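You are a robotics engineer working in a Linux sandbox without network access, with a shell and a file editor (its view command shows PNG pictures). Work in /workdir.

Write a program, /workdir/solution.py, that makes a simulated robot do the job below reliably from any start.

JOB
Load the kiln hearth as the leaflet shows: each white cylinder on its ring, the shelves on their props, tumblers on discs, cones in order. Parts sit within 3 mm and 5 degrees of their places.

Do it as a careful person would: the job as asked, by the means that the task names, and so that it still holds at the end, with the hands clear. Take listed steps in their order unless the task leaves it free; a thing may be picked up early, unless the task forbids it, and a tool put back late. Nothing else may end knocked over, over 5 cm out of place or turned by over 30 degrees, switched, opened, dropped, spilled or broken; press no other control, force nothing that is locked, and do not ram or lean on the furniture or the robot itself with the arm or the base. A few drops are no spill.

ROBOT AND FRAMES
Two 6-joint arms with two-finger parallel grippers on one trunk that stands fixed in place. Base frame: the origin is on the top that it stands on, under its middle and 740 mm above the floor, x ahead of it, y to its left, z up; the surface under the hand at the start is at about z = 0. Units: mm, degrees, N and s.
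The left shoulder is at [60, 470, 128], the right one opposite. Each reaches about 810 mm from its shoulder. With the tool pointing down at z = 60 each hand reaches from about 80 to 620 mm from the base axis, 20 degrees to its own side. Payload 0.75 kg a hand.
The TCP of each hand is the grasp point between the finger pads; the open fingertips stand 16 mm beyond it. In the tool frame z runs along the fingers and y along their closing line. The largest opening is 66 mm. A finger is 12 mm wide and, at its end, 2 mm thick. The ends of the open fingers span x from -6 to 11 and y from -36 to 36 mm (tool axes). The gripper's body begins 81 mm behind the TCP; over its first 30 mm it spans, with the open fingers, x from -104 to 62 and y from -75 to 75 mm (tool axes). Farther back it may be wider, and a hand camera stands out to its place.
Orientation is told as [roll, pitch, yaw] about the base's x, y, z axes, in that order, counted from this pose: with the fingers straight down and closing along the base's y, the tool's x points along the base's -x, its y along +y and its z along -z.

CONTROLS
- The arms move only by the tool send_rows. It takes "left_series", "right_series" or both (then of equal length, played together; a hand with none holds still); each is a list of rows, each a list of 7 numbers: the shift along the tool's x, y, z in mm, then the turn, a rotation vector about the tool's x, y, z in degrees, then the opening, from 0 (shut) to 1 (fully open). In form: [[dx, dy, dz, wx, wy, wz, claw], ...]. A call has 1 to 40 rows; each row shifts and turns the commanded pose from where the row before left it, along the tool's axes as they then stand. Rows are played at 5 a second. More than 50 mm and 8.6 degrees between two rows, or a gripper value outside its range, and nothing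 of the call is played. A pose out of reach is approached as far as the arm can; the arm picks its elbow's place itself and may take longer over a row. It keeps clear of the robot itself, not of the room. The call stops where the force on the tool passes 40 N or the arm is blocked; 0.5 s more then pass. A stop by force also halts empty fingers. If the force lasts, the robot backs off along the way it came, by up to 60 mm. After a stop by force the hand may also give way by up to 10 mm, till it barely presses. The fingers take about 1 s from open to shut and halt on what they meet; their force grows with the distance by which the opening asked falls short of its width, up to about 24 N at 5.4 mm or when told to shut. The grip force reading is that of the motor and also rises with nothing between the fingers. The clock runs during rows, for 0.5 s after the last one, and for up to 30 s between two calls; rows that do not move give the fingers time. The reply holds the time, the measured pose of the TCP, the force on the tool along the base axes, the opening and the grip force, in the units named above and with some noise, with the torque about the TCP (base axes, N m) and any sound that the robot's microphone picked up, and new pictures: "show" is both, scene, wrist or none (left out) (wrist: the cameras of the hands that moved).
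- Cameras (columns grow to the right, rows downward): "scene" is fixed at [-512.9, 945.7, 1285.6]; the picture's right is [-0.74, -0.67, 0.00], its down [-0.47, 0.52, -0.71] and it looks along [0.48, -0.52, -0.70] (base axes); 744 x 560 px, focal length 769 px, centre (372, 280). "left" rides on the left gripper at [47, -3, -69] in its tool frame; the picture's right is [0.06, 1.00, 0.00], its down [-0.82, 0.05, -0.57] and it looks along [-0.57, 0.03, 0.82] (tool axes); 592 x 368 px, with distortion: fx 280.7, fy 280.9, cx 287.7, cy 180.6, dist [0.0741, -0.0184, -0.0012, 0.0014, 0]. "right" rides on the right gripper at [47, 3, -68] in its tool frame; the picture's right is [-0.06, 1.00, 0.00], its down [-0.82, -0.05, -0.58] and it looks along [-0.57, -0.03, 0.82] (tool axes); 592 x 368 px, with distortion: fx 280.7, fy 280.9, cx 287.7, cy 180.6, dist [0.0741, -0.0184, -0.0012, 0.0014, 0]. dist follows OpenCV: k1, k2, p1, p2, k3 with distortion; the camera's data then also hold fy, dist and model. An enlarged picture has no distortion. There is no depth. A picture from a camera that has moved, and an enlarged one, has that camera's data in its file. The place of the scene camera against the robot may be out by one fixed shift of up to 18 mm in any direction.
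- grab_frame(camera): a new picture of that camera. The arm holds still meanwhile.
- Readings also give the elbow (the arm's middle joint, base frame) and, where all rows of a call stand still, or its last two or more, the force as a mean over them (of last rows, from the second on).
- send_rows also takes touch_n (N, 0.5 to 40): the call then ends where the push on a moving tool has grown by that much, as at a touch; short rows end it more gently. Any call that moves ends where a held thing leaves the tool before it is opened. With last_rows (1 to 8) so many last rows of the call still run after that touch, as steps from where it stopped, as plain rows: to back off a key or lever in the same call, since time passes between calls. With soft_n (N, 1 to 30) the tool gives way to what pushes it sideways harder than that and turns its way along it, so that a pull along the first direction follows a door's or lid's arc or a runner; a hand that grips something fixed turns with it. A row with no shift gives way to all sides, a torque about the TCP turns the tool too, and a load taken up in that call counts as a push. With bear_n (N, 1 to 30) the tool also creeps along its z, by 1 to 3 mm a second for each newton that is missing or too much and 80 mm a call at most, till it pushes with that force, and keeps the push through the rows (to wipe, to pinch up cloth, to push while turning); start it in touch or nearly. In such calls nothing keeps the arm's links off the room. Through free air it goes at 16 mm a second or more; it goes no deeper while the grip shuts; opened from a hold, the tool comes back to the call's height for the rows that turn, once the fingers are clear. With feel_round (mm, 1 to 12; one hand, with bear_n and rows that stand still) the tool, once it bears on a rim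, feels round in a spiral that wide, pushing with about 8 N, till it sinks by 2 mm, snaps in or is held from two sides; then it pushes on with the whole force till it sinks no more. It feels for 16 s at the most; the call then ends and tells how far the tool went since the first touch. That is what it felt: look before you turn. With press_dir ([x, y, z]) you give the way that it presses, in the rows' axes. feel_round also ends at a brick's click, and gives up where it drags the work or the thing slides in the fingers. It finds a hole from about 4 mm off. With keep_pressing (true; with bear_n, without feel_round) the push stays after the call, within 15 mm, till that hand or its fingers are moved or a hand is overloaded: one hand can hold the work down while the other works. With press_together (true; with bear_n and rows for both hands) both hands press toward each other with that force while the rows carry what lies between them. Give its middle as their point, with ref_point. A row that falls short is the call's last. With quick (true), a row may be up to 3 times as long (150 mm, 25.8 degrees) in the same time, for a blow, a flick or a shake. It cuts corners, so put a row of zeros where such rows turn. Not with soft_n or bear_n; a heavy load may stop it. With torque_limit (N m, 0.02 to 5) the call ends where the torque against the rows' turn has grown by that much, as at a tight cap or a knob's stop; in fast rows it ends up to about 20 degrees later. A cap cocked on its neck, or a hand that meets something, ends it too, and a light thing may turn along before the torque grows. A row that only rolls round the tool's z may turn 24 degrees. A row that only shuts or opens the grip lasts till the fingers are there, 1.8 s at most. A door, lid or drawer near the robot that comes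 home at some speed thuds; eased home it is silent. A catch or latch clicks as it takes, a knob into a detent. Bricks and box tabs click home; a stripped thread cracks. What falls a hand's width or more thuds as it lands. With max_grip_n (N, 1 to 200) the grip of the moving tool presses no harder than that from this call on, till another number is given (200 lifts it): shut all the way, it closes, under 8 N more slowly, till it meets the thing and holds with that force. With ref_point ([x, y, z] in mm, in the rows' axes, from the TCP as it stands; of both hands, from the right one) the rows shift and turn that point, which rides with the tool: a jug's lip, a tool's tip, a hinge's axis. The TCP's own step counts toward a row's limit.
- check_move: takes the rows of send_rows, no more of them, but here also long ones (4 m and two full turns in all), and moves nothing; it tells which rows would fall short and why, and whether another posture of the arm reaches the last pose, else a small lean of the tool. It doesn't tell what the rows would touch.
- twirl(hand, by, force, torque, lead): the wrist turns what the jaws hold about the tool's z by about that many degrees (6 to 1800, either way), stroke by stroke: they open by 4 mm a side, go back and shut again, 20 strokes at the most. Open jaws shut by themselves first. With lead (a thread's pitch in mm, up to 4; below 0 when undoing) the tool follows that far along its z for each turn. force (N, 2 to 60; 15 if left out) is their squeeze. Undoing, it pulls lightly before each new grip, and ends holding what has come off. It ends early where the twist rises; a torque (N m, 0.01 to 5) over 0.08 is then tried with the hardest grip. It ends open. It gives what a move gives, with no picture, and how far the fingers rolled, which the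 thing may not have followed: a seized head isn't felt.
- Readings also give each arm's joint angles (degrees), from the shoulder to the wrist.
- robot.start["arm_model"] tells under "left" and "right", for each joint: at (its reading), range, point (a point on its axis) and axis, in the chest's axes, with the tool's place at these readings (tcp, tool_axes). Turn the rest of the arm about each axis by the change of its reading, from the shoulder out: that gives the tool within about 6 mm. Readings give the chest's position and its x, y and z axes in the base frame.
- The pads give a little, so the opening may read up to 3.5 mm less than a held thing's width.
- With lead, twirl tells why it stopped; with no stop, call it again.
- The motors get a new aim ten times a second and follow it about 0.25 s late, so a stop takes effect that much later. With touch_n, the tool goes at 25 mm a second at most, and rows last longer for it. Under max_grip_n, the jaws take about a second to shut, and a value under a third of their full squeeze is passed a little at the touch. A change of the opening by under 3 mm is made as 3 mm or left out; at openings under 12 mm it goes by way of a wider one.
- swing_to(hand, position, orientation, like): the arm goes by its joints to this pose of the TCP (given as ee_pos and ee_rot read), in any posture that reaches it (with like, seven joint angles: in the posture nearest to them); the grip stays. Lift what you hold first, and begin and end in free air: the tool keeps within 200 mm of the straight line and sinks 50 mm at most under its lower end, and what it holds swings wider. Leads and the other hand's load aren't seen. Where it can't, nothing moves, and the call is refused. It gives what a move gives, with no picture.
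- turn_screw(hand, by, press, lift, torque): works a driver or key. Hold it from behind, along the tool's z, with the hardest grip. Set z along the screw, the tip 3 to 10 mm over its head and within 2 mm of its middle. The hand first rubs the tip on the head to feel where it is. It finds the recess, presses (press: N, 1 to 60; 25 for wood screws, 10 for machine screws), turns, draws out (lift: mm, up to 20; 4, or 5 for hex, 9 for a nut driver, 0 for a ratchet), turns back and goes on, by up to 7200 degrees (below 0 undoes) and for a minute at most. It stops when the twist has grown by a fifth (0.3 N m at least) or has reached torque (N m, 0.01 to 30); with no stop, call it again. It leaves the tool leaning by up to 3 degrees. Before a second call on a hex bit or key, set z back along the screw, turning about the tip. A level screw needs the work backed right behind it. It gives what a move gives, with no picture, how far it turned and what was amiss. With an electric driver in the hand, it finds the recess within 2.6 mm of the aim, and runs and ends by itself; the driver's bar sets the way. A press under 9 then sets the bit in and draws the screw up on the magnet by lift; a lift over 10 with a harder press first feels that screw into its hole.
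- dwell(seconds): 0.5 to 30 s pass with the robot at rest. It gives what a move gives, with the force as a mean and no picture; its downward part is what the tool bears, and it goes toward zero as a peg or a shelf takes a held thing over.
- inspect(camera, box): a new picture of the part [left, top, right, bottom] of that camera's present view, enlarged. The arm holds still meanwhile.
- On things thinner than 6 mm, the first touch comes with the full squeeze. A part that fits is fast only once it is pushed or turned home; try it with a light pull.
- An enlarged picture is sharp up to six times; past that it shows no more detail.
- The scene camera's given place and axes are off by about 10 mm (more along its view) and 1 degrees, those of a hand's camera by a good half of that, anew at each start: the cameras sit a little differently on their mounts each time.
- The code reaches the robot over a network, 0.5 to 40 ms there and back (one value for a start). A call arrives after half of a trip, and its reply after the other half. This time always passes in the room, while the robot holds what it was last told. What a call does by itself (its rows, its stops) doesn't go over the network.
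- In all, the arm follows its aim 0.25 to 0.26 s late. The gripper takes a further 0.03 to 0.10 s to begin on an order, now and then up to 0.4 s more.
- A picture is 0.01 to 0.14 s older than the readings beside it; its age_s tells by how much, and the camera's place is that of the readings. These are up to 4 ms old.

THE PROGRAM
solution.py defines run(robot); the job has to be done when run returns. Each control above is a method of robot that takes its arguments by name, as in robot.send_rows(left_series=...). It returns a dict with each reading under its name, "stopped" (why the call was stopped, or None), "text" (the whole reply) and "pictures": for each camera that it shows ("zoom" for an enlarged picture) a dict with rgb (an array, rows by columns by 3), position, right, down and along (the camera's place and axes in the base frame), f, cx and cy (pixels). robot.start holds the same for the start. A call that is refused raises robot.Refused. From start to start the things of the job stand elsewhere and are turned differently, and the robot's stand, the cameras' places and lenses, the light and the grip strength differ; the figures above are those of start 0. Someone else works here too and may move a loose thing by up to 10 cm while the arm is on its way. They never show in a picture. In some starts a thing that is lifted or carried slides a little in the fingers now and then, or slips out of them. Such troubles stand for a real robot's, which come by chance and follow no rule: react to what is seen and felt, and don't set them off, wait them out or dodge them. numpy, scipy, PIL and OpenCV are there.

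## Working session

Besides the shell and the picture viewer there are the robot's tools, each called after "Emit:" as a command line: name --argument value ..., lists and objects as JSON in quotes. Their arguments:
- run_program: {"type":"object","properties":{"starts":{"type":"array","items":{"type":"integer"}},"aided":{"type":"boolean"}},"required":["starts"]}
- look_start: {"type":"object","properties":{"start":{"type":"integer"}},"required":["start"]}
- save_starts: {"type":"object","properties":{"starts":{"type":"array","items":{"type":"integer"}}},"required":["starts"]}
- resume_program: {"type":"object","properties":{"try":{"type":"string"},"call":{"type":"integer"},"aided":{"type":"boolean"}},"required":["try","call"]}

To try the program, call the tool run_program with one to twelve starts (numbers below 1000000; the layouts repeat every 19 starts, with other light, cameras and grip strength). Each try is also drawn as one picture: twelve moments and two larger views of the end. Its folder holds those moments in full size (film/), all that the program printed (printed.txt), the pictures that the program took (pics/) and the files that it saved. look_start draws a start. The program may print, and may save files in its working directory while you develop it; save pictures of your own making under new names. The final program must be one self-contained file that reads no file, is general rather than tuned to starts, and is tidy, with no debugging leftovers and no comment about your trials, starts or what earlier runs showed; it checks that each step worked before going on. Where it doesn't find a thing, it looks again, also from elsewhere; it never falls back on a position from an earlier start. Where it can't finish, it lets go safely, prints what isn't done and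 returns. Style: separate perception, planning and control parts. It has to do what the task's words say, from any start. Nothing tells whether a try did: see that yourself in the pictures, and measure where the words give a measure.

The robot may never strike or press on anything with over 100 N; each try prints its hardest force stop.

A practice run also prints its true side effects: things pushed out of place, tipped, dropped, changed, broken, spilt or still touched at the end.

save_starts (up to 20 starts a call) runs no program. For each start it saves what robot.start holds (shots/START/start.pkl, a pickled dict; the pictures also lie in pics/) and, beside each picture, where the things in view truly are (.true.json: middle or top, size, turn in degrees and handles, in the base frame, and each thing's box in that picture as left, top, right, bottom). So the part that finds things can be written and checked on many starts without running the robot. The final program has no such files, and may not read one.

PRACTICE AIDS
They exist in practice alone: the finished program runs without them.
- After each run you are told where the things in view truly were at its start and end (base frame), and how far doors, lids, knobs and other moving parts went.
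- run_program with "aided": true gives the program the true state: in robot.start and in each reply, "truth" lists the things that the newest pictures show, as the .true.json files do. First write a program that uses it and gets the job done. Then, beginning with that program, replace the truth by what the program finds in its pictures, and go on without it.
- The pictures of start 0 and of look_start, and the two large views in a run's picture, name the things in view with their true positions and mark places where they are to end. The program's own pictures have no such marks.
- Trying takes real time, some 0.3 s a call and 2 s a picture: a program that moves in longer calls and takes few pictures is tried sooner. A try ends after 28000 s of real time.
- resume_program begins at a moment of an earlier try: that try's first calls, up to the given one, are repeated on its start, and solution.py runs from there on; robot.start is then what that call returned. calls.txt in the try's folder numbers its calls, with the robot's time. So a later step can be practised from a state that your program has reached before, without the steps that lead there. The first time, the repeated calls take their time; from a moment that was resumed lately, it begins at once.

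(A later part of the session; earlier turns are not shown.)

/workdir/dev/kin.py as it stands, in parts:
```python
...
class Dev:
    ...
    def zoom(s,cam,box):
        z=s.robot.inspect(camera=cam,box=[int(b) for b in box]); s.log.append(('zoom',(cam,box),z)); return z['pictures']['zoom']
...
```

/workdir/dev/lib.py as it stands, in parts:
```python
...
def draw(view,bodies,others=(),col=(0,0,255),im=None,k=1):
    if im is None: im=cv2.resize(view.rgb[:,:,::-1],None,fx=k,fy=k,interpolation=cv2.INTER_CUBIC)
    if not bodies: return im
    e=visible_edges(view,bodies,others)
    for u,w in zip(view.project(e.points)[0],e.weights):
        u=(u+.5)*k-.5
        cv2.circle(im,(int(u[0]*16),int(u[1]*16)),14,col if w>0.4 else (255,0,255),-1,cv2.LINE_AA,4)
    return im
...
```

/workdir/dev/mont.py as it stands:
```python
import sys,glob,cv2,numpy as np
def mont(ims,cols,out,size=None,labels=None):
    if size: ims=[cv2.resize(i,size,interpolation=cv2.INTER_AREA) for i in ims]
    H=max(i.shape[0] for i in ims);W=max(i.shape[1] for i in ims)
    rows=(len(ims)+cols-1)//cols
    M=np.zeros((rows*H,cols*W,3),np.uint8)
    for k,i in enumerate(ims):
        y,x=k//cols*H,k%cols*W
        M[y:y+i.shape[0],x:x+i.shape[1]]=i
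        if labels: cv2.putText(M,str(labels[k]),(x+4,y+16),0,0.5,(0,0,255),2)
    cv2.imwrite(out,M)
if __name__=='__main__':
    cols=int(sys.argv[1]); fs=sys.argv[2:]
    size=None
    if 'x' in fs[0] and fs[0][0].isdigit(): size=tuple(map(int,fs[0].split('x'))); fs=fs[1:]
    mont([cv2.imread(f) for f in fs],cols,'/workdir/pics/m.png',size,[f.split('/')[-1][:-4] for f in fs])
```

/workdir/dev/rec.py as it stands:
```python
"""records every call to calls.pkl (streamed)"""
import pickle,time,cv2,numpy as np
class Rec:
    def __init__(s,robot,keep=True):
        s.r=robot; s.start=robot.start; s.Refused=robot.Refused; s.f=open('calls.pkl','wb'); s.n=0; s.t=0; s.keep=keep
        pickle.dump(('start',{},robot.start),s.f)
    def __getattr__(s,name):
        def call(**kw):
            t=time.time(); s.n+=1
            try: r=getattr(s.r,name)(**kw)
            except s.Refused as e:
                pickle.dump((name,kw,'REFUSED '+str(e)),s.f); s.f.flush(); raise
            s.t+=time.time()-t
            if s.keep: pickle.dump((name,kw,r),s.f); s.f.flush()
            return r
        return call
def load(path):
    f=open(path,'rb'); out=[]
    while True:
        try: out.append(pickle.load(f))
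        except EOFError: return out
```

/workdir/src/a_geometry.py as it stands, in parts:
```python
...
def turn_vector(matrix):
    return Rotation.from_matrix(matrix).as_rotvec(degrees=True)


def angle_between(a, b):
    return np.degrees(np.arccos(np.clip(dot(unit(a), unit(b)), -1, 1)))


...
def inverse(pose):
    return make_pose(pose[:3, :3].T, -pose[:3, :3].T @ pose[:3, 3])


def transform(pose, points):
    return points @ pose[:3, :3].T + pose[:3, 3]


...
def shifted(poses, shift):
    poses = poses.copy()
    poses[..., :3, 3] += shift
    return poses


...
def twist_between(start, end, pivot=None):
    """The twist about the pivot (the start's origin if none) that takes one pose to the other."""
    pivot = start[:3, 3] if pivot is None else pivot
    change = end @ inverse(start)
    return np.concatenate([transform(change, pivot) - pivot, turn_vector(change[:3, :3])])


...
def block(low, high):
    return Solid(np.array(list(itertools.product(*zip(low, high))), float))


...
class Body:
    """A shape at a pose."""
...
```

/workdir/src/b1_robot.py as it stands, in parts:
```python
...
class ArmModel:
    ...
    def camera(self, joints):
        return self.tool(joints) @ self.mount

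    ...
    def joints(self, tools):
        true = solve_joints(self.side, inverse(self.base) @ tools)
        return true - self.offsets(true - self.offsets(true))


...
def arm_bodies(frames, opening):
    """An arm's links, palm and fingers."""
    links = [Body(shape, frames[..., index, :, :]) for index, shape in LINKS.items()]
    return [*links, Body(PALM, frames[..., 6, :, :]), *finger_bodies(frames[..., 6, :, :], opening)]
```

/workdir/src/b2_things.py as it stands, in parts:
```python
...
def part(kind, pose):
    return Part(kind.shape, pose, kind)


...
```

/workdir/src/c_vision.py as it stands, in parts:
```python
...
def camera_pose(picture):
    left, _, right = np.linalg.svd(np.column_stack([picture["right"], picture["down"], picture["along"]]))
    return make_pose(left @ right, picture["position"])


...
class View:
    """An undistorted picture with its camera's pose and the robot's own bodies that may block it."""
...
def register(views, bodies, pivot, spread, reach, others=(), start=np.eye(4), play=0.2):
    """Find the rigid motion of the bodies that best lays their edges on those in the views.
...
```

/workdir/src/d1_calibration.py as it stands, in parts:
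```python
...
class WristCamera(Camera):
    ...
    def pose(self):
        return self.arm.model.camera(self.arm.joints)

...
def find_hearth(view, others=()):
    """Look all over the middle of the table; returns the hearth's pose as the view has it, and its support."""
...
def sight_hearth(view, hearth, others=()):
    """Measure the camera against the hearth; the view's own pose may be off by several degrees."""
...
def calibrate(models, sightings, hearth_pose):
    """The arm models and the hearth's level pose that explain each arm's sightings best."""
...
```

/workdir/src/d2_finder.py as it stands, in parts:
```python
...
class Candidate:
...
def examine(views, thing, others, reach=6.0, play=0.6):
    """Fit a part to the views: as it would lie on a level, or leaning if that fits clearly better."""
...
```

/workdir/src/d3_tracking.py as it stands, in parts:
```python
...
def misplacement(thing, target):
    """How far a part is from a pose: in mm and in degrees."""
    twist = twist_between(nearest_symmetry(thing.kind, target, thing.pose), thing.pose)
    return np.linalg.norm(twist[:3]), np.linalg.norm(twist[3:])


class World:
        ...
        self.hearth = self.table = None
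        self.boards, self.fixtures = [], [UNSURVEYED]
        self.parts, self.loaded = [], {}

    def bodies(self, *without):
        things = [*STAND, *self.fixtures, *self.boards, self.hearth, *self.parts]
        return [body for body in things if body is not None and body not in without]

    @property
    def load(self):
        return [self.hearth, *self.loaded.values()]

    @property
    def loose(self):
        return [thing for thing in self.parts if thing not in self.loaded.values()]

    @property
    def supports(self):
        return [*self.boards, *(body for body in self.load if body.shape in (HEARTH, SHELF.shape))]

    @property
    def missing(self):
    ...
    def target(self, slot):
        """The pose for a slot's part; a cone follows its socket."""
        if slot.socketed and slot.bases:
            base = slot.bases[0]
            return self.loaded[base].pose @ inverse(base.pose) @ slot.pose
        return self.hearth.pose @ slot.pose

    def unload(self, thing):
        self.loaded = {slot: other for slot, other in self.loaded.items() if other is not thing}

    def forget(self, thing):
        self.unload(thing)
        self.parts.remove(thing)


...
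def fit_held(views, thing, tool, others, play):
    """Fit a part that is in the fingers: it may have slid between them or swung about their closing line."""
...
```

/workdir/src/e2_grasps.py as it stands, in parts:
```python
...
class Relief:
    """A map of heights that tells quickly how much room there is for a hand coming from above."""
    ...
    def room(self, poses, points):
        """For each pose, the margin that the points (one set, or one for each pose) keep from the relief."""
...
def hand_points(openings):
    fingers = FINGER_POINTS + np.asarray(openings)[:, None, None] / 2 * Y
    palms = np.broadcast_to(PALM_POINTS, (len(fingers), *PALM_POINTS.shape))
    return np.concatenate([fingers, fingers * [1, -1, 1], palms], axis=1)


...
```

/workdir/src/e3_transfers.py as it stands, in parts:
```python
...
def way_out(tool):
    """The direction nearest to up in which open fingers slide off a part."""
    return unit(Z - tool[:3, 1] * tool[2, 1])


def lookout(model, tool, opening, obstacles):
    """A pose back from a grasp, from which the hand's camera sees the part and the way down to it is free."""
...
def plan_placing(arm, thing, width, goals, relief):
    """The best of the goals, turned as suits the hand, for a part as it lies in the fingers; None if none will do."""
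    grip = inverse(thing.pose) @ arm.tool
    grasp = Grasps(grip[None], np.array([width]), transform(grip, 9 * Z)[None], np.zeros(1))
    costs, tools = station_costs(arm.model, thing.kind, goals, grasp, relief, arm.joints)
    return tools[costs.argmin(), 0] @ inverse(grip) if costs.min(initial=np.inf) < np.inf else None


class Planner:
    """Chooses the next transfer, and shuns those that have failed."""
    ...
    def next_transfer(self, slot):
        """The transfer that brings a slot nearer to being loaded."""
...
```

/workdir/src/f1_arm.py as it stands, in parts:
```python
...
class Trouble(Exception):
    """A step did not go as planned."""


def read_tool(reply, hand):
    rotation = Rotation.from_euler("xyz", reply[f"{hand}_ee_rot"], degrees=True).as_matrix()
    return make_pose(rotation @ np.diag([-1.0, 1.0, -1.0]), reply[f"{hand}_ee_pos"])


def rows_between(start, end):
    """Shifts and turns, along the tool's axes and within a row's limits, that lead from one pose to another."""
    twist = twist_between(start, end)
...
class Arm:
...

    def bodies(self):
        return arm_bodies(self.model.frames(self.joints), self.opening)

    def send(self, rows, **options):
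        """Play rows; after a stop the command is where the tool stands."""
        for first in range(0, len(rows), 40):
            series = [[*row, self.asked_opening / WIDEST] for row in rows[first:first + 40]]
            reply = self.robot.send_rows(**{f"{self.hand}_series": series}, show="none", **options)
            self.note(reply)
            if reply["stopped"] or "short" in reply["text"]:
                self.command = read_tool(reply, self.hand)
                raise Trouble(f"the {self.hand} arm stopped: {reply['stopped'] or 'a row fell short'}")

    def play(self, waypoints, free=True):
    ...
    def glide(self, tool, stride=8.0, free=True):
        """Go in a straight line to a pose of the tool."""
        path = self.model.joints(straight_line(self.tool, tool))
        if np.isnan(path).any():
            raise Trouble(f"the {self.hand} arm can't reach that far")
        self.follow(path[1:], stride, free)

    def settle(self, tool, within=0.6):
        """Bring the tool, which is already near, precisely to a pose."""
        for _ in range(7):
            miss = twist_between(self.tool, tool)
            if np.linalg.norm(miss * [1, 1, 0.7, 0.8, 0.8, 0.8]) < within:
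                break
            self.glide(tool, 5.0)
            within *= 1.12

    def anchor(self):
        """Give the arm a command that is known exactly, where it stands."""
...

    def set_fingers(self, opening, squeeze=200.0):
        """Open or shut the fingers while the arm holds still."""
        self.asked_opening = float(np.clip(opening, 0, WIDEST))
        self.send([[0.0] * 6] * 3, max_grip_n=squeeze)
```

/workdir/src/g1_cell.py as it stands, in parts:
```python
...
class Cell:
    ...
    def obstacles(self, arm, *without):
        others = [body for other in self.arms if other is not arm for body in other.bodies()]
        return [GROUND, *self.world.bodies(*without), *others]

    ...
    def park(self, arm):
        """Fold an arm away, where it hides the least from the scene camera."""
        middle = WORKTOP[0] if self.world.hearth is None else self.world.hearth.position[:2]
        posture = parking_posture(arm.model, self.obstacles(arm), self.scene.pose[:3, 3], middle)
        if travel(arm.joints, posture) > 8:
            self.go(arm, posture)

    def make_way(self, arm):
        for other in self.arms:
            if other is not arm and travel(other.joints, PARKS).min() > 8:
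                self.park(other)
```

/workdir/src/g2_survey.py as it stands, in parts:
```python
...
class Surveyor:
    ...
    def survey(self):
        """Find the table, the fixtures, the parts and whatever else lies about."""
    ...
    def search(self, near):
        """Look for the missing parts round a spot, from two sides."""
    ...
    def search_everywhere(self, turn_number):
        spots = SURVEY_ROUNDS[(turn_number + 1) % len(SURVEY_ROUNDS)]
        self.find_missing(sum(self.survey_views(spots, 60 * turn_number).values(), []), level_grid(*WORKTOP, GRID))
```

```bash
cd /workdir && cat > src/g3_handling.py <<'E'


# ======================================================================================================
# Control: picking and placing, guided by the cameras
# ======================================================================================================

class Handler:
    """Carries out one transfer."""

    def __init__(self, cell, transfer):
        self.cell, self.world, self.transfer = cell, cell.world, transfer
        self.arm, self.thing = transfer.arm, transfer.thing
        self.camera = cell.cameras[self.arm]
        self.opening = float(transfer.grasp.openings)
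        self.drift = np.eye(4)   # from where things are near the goal to where the arm takes them to be
        self.grip = None         # the tool's pose in the frame of the part that it holds

    @property
    def others(self):
        return self.world.bodies(self.thing)

    def lose(self, thing, why):
        self.world.forget(thing)
        raise Lost(f"the {thing.kind.name} {why}", thing.position)

    def check_surroundings(self, spot):
        """Make sure that the parts round a spot are still where they were."""
        around = block((-130, -130, -20), (130, 130, 60)).corners + spot
        views = [self.camera.view(around, 1.0), self.cell.scene.view(around, 1.1)]
        for other in self.world.loose:
            if other is not self.thing and np.linalg.norm(other.position - spot) < 200:
                if not still_there(views, other, self.world.bodies(other)):
                    self.lose(other, "is no longer where it was")

    def sight_part(self, spread, reach):
        """Fit the part where it lies, as the hand's camera has it."""
        thing = self.thing
        view = self.camera.view(thing.corners, 1.25 + reach / 12)
        fit = register([view], [thing], thing.position, spread, reach, self.others)
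        found = Candidate(part(thing.kind, fit.shift @ thing.pose), fit, 1.0)
        if not found.plain:
            found = max(found, examine([view], thing, self.others, 10.0, 0.3), key=lambda c: c.fit.merit)
        log(f"   sight {twist_between(thing.pose, found.part.pose)} sup {found.fit.support:.2f} ev {found.fit.evidence:.0f}"); snap("sight", [view], [found.part], self.others)  # dev
        if found.fit.support < 0.45 and found.fit.expected > 25:
            self.lose(thing, "is no longer where it was")
        thing.pose = found.part.pose

    def pick(self):
        arm, thing, cell = self.arm, self.thing, self.cell
        grip = inverse(thing.pose) @ self.transfer.tool
        cell.make_way(arm)
        arm.asked_opening = self.opening
        cell.go(arm, arm.model.joints(lookout(arm.model, self.transfer.tool, self.opening, cell.obstacles(arm))))
        self.sight_part((4, 4, 2.5, 2, 2, 5), 6.0)
        self.check_surroundings(thing.position)
        tool = thing.pose @ grip
        if Relief(self.others).room(tool[None], hand_points([self.opening])[0])[0] < 0.6 * TIGHTEST:
            raise Trouble(f"there is no room for that grasp on the {thing.kind.name}")
        up = way_out(tool)
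        arm.glide(shifted(tool, HOVER * up), 20.0)
        self.sight_part((1.5, 1.5, 1.0, 1, 1, 2), 3.0)
        arm.settle(shifted(thing.pose @ grip, HOVER * up), 1.2)
        arm.glide(shifted(thing.pose @ grip, 4 * up), 10.0)
        self.sight_part((1.0, 1.0, 0.7, 0.7, 0.7, 1.5), 2.0)
        arm.settle(shifted(thing.pose @ grip, 4 * up), 0.9)
        arm.glide(thing.pose @ grip, 3.0, free=False)
        log("   at grasp", twist_between(thing.pose @ grip, arm.tool))  # dev
        arm.set_fingers(0)
        log(f"   gap {arm.opening:.1f} of {self.transfer.grasp.widths:.1f}", twist_between(thing.pose @ grip, arm.tool))  # dev
        if not arm.holding or abs(arm.opening + 2 - self.transfer.grasp.widths) > 7:
            arm.set_fingers(self.opening)
            raise Trouble(f"the fingers missed the {thing.kind.name}")
        thing.pose = shifted(thing.pose, arm.tool[:3, 1] * (arm.tool[:3, 1] @ twist_between(thing.pose @ grip, arm.tool)[:3]))
        self.grip = inverse(thing.pose) @ arm.tool
        self.world.unload(thing)
        self.move_part(shifted(thing.pose, HOVER * Z), 9.0)
        self.sight_held([self.camera.view(thing.corners, 1.4)], 0.2)

    def track(self):
        self.thing.pose = self.arm.tool @ inverse(self.grip)

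    def move_part(self, pose, stride, within=None, free=True):
        """Take the held part in a straight line to a pose, and settle it there if a tolerance is given."""
        try:
            self.arm.glide(pose @ self.grip, stride, free)
            if within:
                self.arm.settle(pose @ self.grip, within)
        finally:
            self.track()

    def sight_held(self, views, play):
        arm, thing = self.arm, self.thing
        if not arm.holding:
            raise Trouble(f"the {thing.kind.name} slipped out")
        self.track()
        fit = fit_held(views, thing, arm.tool, self.others, play)
        log(f"   held {twist_between(np.eye(4), inverse(arm.tool) @ fit.shift @ arm.tool, 9 * Z)} sup {fit.support:.2f} ev {fit.evidence:.0f} gap {arm.opening:.1f}"); snap("held", views, [Body(thing.shape, fit.shift @ thing.pose)], self.others)  # dev
        if fit.support < 0.4:
            raise Trouble(f"the {thing.kind.name} is not seen in the fingers")
        thing.pose = fit.shift @ thing.pose
        self.grip = inverse(thing.pose) @ arm.tool

    def look_at_goal(self, goal, landmarks):
        """Views of the part and its goal from both cameras, after lining the arm up with the landmarks."""
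        points = np.vstack([self.thing.corners, transform(goal, self.thing.shape.corners)])
        wrist = self.camera.view(points, 1.3)
        landmarks = [body for body in landmarks if body is not self.thing]
        others = [self.thing, *(body for body in self.others if body not in landmarks)]
        wide = self.camera.view(np.vstack([body.corners for body in landmarks]), 1.0)
        fit = register([wrist, wide], landmarks, goal[:3, 3], (1.5, 1.5, 1.5, 0.4, 0.4, 0.4), 3.0, others, self.drift)
        log(f"   drift {twist_between(np.eye(4), fit.shift, goal[:3, 3])} sup {fit.support:.2f} ev {fit.evidence:.0f}"); snap("drift", [wide], [Body(b.shape, fit.shift @ b.pose) for b in landmarks], others)  # dev
        if fit.support > 0.45:
            self.drift = fit.shift
        scene = self.cell.scene.view(self.thing.corners, 1.3)
        scene.pose = self.drift @ scene.pose
        return [wrist, scene]

    def bring_above(self, goals):
        """Carry the part over the best of the goals; returns that goal, turned as suits the hand."""
        arm, thing, relief = self.arm, self.thing, Relief(self.others)
        for _ in range(4):
            goal = plan_placing(arm, thing, self.transfer.grasp.widths, goals, relief)
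            if goal is None:
                break
            above = shifted(goal, HOVER * Z)
            if np.linalg.norm(twist_between(thing.pose, above)) < 10:
                return goal
            self.cell.go(arm, arm.model.joints(above @ self.grip), thing)
            self.sight_held([self.camera.view(thing.corners, 1.4)], 0.2)
        raise Trouble(f"the {thing.kind.name} can't be set down as it is held")

    def set_down(self, goal, depth, landmarks):
        """Lower the part to its goal, which may lie some depth down in a recess, and let go."""
        arm = self.arm
        for height, stride, within in ((depth + 12, 10.0, None), (depth + 3, 5.0, 0.6)):
            self.sight_held(self.look_at_goal(goal, landmarks), 0.3)
            self.move_part(shifted(self.drift @ goal, height * Z), stride, within)
        log("   above goal", twist_between(self.drift @ goal, self.thing.pose))  # dev
        self.move_part(shifted(self.drift @ goal, -0.8 * Z), 3.0, free=False)
        log("   at goal", twist_between(self.drift @ goal, self.thing.pose), arm.force)  # dev
        arm.set_fingers(self.opening)
        self.thing.pose, self.grip = goal, None

    def withdraw(self):
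        arm = self.arm
        arm.glide(shifted(arm.tool, HOVER * way_out(arm.tool)), 10.0)

    def inspect(self, goal, landmarks):
        """Find where the part has come to rest."""
        thing = self.thing
        views = self.look_at_goal(goal, landmarks)
        seen = part(thing.kind, self.drift @ thing.pose)
        fit = register(views, [seen], seen.position, (3, 3, 1.5, 1.5, 1.5, 4), 4.0, self.others, play=0.3)
        snap("rest", views, [Body(thing.shape, fit.shift @ seen.pose)], self.others)  # dev
        thing.pose = inverse(self.drift) @ fit.shift @ seen.pose
        log(f"   rests {twist_between(goal, thing.pose)} sup {fit.support:.2f} ev {fit.evidence:.0f}")  # dev
        if fit.support < 0.5:
            self.lose(thing, "did not stay where it was put")

    def run(self, slot):
        final = self.transfer.final
        self.pick()
        goal = self.bring_above(self.transfer.goal[None])
        depth = (SOCKET_DEPTH if slot.bases else HEARTH_TOP - POCKET_FLOOR) if final and slot.socketed else 0.0
        landmarks = self.world.load if final else self.world.boards + self.world.loose
        self.set_down(goal, depth, landmarks)
        self.withdraw()
        self.inspect(goal, landmarks)
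E
cat > src/h_job.py <<'E'


# ======================================================================================================
# The job
# ======================================================================================================

class Job:
    def __init__(self, robot):
        self.cell = Cell(robot)
        self.world = self.cell.world
        self.surveyor = Surveyor(self.cell)
        self.planner = Planner(self.world, self.cell.arms)

    def prepare(self):
        self.surveyor.calibrate()
        self.surveyor.survey()

    def find_everything(self):
        for turn_number in range(3):
            if self.world.missing:
                self.surveyor.search_everywhere(turn_number)

    def load(self, slot):
        for _ in range(8):
            checkpoint(self)  # dev
            self.find_everything()
            transfer = self.planner.next_transfer(slot)
            log(f"{slot.name}: {transfer.thing.kind.name} at {transfer.thing.position} by {transfer.arm.hand} tilt {angle_between(transfer.tool[:3, 2], -Z):.0f} cost {transfer.cost:.1f} final {transfer.final} to {transfer.goal[:3, 3]}")  # dev
            handler = Handler(self.cell, transfer)
            try:
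                handler.run(slot)
            except Lost as lost:
                log("LOST", lost)  # dev
                handler.withdraw()
                self.surveyor.search(lost.near)
                continue
            if transfer.final:
                distance, angle = misplacement(transfer.thing, self.world.target(slot))
                if distance < 6 and angle < 3:
                    self.world.loaded[slot] = transfer.thing
                    return

    def work(self):
        for slot in PLAN:
            if slot not in self.world.loaded:
                self.load(slot)
        for arm in self.cell.arms:
            self.cell.park(arm)
E
python3 - <<'E'
p='/workdir/src/f1_arm.py'; s=open(p).read()
s=s.replace('''    """A step did not go as planned."""
''','''    """A step did not go as planned."""


class Lost(Trouble):
    """A part is not where it should be; it is likely near a spot."""

    def __init__(self, message, near):
        super().__init__(message)
        self.near = near
''')
s=s.replace('''    def bodies(self):
        return arm_bodies(self.model''','''    @property
    def holding(self):
        return self.asked_opening == 0 and self.opening > 1.5

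    def bodies(self):
        return arm_bodies(self.model''')
s=s.replace('''                self.command = read_tool(reply, self.hand)
                raise''','''                self.command = read_tool(reply, self.hand)
                log("STOP", reply["text"])  # dev
                raise''')
s=s.replace('''    def set_fingers(self, opening, squeeze=200.0):''','''    def set_fingers(self, opening):''')
s=s.replace('''self.send([[0.0] * 6] * 3, max_grip_n=squeeze)''','''self.send([[0.0] * 6] * 3)''')
s=s.replace('''            self.glide(tool, 5.0)
            within *= 1.12
''','''            self.glide(tool, 5.0)
            within *= 1.12
        log(f"   settled after {_}", twist_between(tool, self.tool))  # dev
''')
open(p,'w').write(s)
p='/workdir/src/d3_tracking.py'; s=open(p).read()
s+='''

def still_there(views, thing, others):
    """Whether the views leave it likely that a part is at its place; the first view, if clear, refines the place."""
    fits = [register([view], [thing], thing.position, (4, 4, 1.5, 1, 1, 4), 7.0, others, play=0.5) for view in views]
    log(f"     near {thing.kind.name}", *[f"{f.support:.2f}/{f.expected:.0f} {twist_between(thing.pose, f.shift @ thing.pose)[:3]}" for f in fits])  # dev
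    if fits[0].support > 0.66 and fits[0].evidence > 50:
        thing.pose = fits[0].shift @ thing.pose
    telling = [fit for fit in fits if fit.expected > 30]
    return not telling or max(fit.support for fit in telling) > 0.35
'''
open(p,'w').write(s)
E
cat > dev/live.py <<'E'
"""dev hooks for live runs: log, snap, checkpoint, resume"""
import lib,os,io,traceback,resource
from lib import *
from rec import Rec
G=vars(lib); ST={'n':0,'robot':None,'base':0,'t':0}
OUT=open('log.txt','w')
def now():
    return ST['base']+ST['robot'].n
def log(*a):
    print(f"[{now()}]",*a,file=OUT,flush=True)
os.makedirs('snap',exist_ok=True)
def snap(name,views,bodies,others=()):
    for i,v in enumerate(views):
        cv2.imwrite(f'snap/{now():04d}_{name}{i}.jpg',draw(v,bodies,others),[1,80])
def statics():
    d={}
    for k,v in G.items():
        if isinstance(v,(Shape,Kind,Body)): d[k]=v
    for i,s in enumerate(PLAN): d[f'slot{i}']=s
    for k in KINDS: d['shape '+k.name]=k.shape
    for k,v in BOARDS.items(): d[f'board{k}']=v
    d['robot']=ST['robot']
    return d
def dump(o,path):
    ids={id(v):k for k,v in statics().items()}
    class P(pickle.Pickler):
        def persistent_id(s,x): return ids.get(id(x))
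    with open(path,'wb') as f: P(f).dump(o)
def undump(path):
    d=statics()
    class U(pickle.Unpickler):
        def persistent_load(s,k): return d[k]
    return U(open(path,'rb')).load()
def checkpoint(job):
    os.makedirs('ck',exist_ok=True); dump(job,f'ck/{now()}.pkl'); a=job.cell.arms
    log(f"CHECKPOINT t={max(x.reply['time_s'] for x in a):.0f} cpu={time.process_time():.0f} mem={resource.getrusage(0).ru_maxrss//1000}")
G.update(log=log,snap=snap,checkpoint=checkpoint)
def begin(robot,resume=None):
    r=Rec(robot,False); ST['robot']=r
    if resume:
        ST['base']=int(os.path.basename(resume)[:-4]); return undump(resume)
    return Job(r)
E
cat > solution.py <<'E'
import sys; sys.path.insert(0,'/workdir/dev')
from live import *
def run(robot):
    job=begin(robot)
    try:
        job.prepare(); job.work()
    except Exception:
        log(traceback.format_exc()); print(traceback.format_exc()[-400:])
    print('loaded',len(job.world.loaded))
E
cd dev && python3 -c "import lib"
```

```text
(no output)
```

Emit:
run_program --starts '[16,6]'

```text
start 16: the program ran to its end; ended at 185 s after 124 calls; force stops 0; side effects: kl narrow is still touched; picture: runs/015_start16/film.png
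truly, at the start (base frame, mm): kiln hearth middle [356.0, 36.0, 23.0], turned -87.0 degrees; shelf prop middle [293.0, 250.0, 47.0], turned -142.0 degrees; shelf prop middle [161.0, 336.0, 38.0], turned 56.0 degrees; shelf prop middle [205.0, 129.0, 38.0], turned 17.0 degrees; shelf prop middle [251.0, 340.0, 47.0], turned 52.0 degrees; narrow porcelain cylinder middle [503.0, -350.0, 39.0], turned -57.0 degrees; medium porcelain cylinder middle [434.0, -411.0, 32.0], turned -85.0 degrees; wide porcelain cylinder middle [490.0, -256.0, 33.0], turned 48.0 degrees; kiln shelf middle [462.0, 325.0, 22.0], turned -90.0 degrees; firing disc middle [94.0, -190.0, 4.0], turned 135.0 degrees; dipped tumbler middle [337.0, -194.0, 35.0], turned -7.0 degrees; kiln shelf middle [372.0, 325.0, 22.0], turned -90.0 degrees; firing disc middle [309.0, -464.0, 4.0], turned 116.0 degrees; dipped tumbler middle [382.0, -262.0, 35.0], turned -90.0 degrees; cone plaque middle [254.0, -215.0, 16.0], turned 86.0 degrees; witness cone middle [191.0, -466.0, 30.0], turned -169.0 degrees
truly, at the end (base frame, mm): kiln hearth middle [356.0, 36.0, 23.0], turned -87.0 degrees; shelf prop middle [293.0, 250.0, 47.0], turned -142.0 degrees; shelf prop middle [161.0, 336.0, 38.0], turned 56.0 degrees; shelf prop middle [205.0, 129.0, 38.0], turned 17.0 degrees; shelf prop middle [251.0, 340.0, 47.0], turned 52.0 degrees; narrow porcelain cylinder middle [502.0, -351.0, 89.0], turned -56.0 degrees; medium porcelain cylinder middle [434.0, -411.0, 32.0], turned -85.0 degrees; wide porcelain cylinder middle [490.0, -256.0, 33.0], turned 48.0 degrees; kiln shelf middle [462.0, 325.0, 22.0], turned -90.0 degrees; firing disc middle [94.0, -190.0, 4.0], turned 135.0 degrees; dipped tumbler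 middle [337.0, -194.0, 35.0], turned -7.0 degrees; kiln shelf middle [372.0, 325.0, 22.0], turned -90.0 degrees; firing disc middle [309.0, -464.0, 4.0], turned 116.0 degrees; dipped tumbler middle [382.0, -262.0, 35.0], turned -90.0 degrees; cone plaque middle [254.0, -215.0, 16.0], turned 86.0 degrees; witness cone middle [191.0, -466.0, 30.0], turned -169.0 degrees
 "/workdir/src/h_job.py", line 31, in load
    handler.run(slot)
    ~~~~~~~~~~~^^^^^^
  File "/workdir/src/g3_handling.py", line 163, in run
    goal = self.bring_above(self.transfer.goal[None])
  File "/workdir/src/g3_handling.py", line 130, in bring_above
    raise Trouble(f"the {thing.kind.name} can't be set down as it is held")
lib.Trouble: the narrow cylinder can't be set down as it is held

loaded 0

start 6: the program ran to its end; ended at 229 s after 116 calls; force stops 0; side effects: none; picture: runs/015_start6/film.png
truly, at the start (base frame, mm): kiln hearth middle [354.0, 44.0, 23.0], turned -87.0 degrees; shelf prop middle [220.0, 424.0, 47.0], turned -172.0 degrees; shelf prop middle [160.0, 278.0, 38.0], turned 140.0 degrees; shelf prop middle [177.0, 163.0, 38.0], turned -87.0 degrees; shelf prop middle [670.0, 405.0, 38.0], turned 99.0 degrees; narrow porcelain cylinder middle [634.0, -299.0, 30.0], turned 93.0 degrees; medium porcelain cylinder middle [290.0, -350.0, 36.0], turned -3.0 degrees; wide porcelain cylinder middle [368.0, -363.0, 33.0], turned -122.0 degrees; kiln shelf middle [462.0, 325.0, 22.0], turned -90.0 degrees; firing disc middle [288.0, -196.0, 13.0], turned -90.0 degrees; dipped tumbler middle [459.0, -318.0, 35.0], turned -92.0 degrees; kiln shelf middle [372.0, 325.0, 22.0], turned -90.0 degrees; firing disc middle [429.0, -150.0, 13.0], turned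 -43.0 degrees; dipped tumbler middle [382.0, -262.0, 35.0], turned -90.0 degrees; cone plaque middle [500.0, -482.0, 7.0], turned -28.0 degrees; witness cone middle [574.0, -313.0, 30.0], turned 2.0 degrees
truly, at the end (base frame, mm): kiln hearth middle [354.0, 44.0, 23.0], turned -87.0 degrees; shelf prop middle [220.0, 424.0, 47.0], turned -172.0 degrees; shelf prop middle [160.0, 278.0, 38.0], turned 140.0 degrees; shelf prop middle [177.0, 163.0, 38.0], turned -87.0 degrees; shelf prop middle [670.0, 405.0, 38.0], turned 99.0 degrees; narrow porcelain cylinder middle [634.0, -299.0, 30.0], turned 93.0 degrees; medium porcelain cylinder middle [290.0, -350.0, 36.0], turned -3.0 degrees; wide porcelain cylinder middle [368.0, -363.0, 33.0], turned -122.0 degrees; kiln shelf middle [462.0, 325.0, 22.0], turned -90.0 degrees; firing disc middle [288.0, -196.0, 13.0], turned -90.0 degrees; dipped tumbler middle [459.0, -318.0, 35.0], turned -92.0 degrees; kiln shelf middle [372.0, 325.0, 22.0], turned -90.0 degrees; firing disc middle [429.0, -150.0, 13.0], turned -43.0 degrees; dipped tumbler middle [382.0, -262.0, 35.0], turned -90.0 degrees; cone plaque middle [500.0, -482.0, 7.0], turned -28.0 degrees; witness cone middle [574.0, -313.0, 30.0], turned 2.0 degrees
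Traceback (most recent call last):
  File "solution.py", line 6, in run
    job.prepare(); job.work()
    ~~~~~~~~~~~^^
  File "/workdir/src/h_job.py", line 15, in prepare
    self.surveyor.calibrate()
    ~~~~~~~~~~~~~~~~~~~~~~~^^
  File "/workdir/src/g2_survey.py", line 69, in calibrate
    raise Trouble("the cameras could not be calibrated")
lib.Trouble: the cameras could not be calibrated

loaded 0
```

```bash
cd /workdir && grep -v "  found" runs/015_start16/log.txt | cut -c1-220 | head -50; grep -v "  found" runs/015_start6/log.txt | cut -c1-220 | head -12; tail -3 runs/015_start16/calls.txt; ls runs/015_start16/snap
```

```text
[26] left sightings 10 [1.23 0.16 0.33 0.17 0.29 0.22 0.34 0.19 0.29 0.5 ]
[47] right sightings 10 [1.09 0.77 0.38 0.26 0.59 0.13 0.33 0.19 0.17 0.27]
[50] hearth in scene moved [ 0.02  0.01 -0.12 -0.01  0.01 -0.  ]
[107] fixtures [359.28 328.94] 0.6 0.54; [ 366.94 -261.4 ] 0.5 0.66; [528.81  35.01] -0.4 0.80; [341.35  30.21] 0.2 0.55; hearth [377.63  39.9    0.  ]
[107] CHECKPOINT t=132 cpu=38 mem=393
[107] narrow cylinder: narrow cylinder at [ 512.04 -345.52   39.5 ] by right tilt 20 cost 1.8 final True to [332.47  77.45  76.  ]
[109]    sight [ 1.6   2.08  1.14  4.06 -1.69  9.7 ] sup 0.55 ev 59
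[111]      near pink cone 0.85/75 [0.32 0.11 0.02] 0.79/112 [-0.35  0.06  0.05]
[111]      near blue tumbler 0.91/40 [0.04 0.08 0.23] 0.91/116 [-0.06 -0.28 -0.52]
[111]      near medium cylinder 0.88/56 [ 0.25 -0.15 -0.  ] 0.89/127 [-0.02 -0.13 -0.43]
[111]      near wide cylinder 0.96/28 [ 0.87 -0.06 -0.01] 0.92/143 [-0.2  -0.04 -0.14]
[113]    sight [-0.45 -0.13 -0.63 -0.54 -0.64 10.74] sup 0.50 ev 53
[114]    settled after 1 [ 0.11 -0.52 -1.66 -0.17 -0.02  0.19]
[116]    sight [-2.87  1.3   0.16  5.56  3.87 29.3 ] sup 0.58 ev 61
[120]    settled after 4 [ 0.64 -0.02  0.62  0.12 -0.11 -0.  ]
[121]    at grasp [-0.33 -0.32 -0.11 -0.04  0.11 -0.03]
[122]    gap 34.6 of 36.0 [-0.23 -0.31 -0.01 -0.04  0.11 -0.03]
[124]    held [ 2.47  0.78 -1.03  0.49  6.67  0.14] sup 0.54 ev 44 gap 34.6
[124] Traceback (most recent call last):
  File "solution.py", line 6, in run
    job.prepare(); job.work()
                   ~~~~~~~~^^
  File "/workdir/src/h_job.py", line 46, in work
    self.load(slot)
    ~~~~~~~~~^^^^^^
  File "/workdir/src/h_job.py", line 31, in load
    handler.run(slot)
    ~~~~~~~~~~~^^^^^^
  File "/workdir/src/g3_handling.py", line 163, in run
    goal = self.bring_above(self.transfer.goal[None])
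  File "/workdir/src/g3_handling.py", line 130, in bring_above
    raise Trouble(f"the {thing.kind.name} can't be set down as it is held")
lib.Trouble: the narrow cylinder can't be set down as it is held

[26] left sightings 10 [0.51 0.59 0.17 0.26 0.17 0.14 0.22 0.09 0.35 0.05]
[47] right sightings 10 [2.26 0.35 0.27 0.15 0.29 0.17 0.12 0.15 0.23 0.38]
[49] hearth in scene moved [ -0.46   1.5  -15.5   -1.75   0.3   -0.19]
[70] left sightings 10 [0.66 0.46 0.09 0.49 0.08 0.16 0.46 0.18 0.29 0.28]
[91] right sightings 10 [0.12 0.28 0.4  0.19 0.21 0.09 0.1  0.36 0.12 0.47]
[94] hearth in scene moved [ 0.47 -1.5  15.54  1.76 -0.29  0.19]
[114] left sightings 10 [0.41 0.73 0.19 0.75 0.39 0.17 0.17 0.14 0.17 0.15]
[116] hearth in scene moved [-0.04  0.06 -0.77 -0.1  -0.01  0.01]
[116] Traceback (most recent call last):
  File "solution.py", line 6, in run
    job.prepare(); job.work()
    ~~~~~~~~~~~^^
122 182.7 s send_rows
123 185.4 s send_rows
124 185.4 s inspect
0109_sight0.jpg
0113_sight0.jpg
0116_sight0.jpg
0124_held0.jpg
```

```bash
cd /workdir && python3 dev/mont.py 2 runs/015_start16/snap/*.jpg; ls runs/015_start6/pics | head -12; ls runs/015_start6/pics | wc -l
```

```text
000_left.json
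000_left.png
000_right.json
000_right.png
000_scene.json
000_scene.png
006_zoom.json
006_zoom.png
007_zoom.json
007_zoom.png
009_zoom.json
009_zoom.png
122
```

View /workdir/pics/m.png

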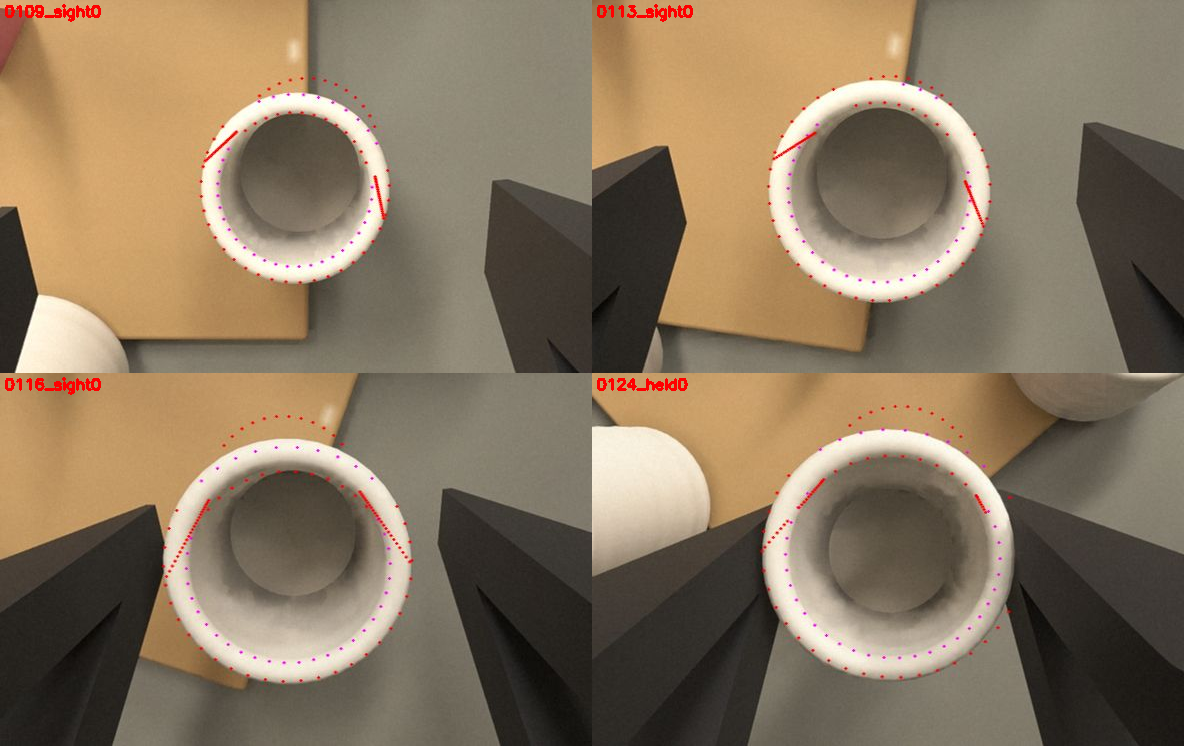

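```bash
cd /workdir && grep -n "outward" src/*.py | grep -v a_geometry; cat > dev/s1.py <<'E'
from lib import *
import json
def pic(path):
    d=json.load(open(path+'.json')); d['rgb']=cv2.imread(path+'.png')[:,:,::-1].copy(); return d
if __name__=='__main__':
    R='/workdir/runs/015_start6/pics/'; ims=[]
    fs=[f[:-5] for f in sorted(glob.glob(R+'*zoom.json')) if json.load(open(f))['position'][2]>900]
    for a,b in list(zip(fs[::2],fs[1::2]))[:3]:
        v=View(pic(a),camera_pose(pic(a))); pose,sup=find_hearth(v); h=Body(HEARTH,pose); v=View(pic(b),camera_pose(pic(b)))
        s=sight_hearth(v,h); hp=v.pose@inverse(s.camera); f=register([v],[Body(HEARTH,hp)],hp[:3,3],(40,40,40,5,5,5),1.0)
        print(a[-8:],sup,pose[:3,3],hp[:3,3],turn_vector(hp[:3,:3]),f.support,f.evidence,np.sqrt(np.diag(np.linalg.inv(f.information))))
        ims.append(draw(v,[Body(HEARTH,hp)]))
    mont(ims[:2],2,'/workdir/pics/m.png')
E
cd dev; python3 s1.py
```

```text
src/c_vision.py:117:    outward: np.ndarray
006_zoom 0.7278719835790736 [385.57  33.56  28.56] [388.51  32.28  21.21] [-0.04 -0.4   3.94] 0.7960758116237399 596.2607829061811 [0.32 0.16 0.72 0.13 0.12 0.04]
060_zoom 0.702059845599838 [384.94  33.75  29.99] [388.48  32.28  21.28] [-0.05 -0.39  3.93] 0.7740986416357986 579.7998825852131 [0.34 0.16 0.77 0.13 0.13 0.04]
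115_zoom 0.7305193710750922 [385.65  33.51  28.34] [388.52  32.27  21.18] [-0.05 -0.41  3.93] 0.7976028726952636 597.4045516487524 [0.32 0.16 0.72 0.13 0.12 0.04]
```

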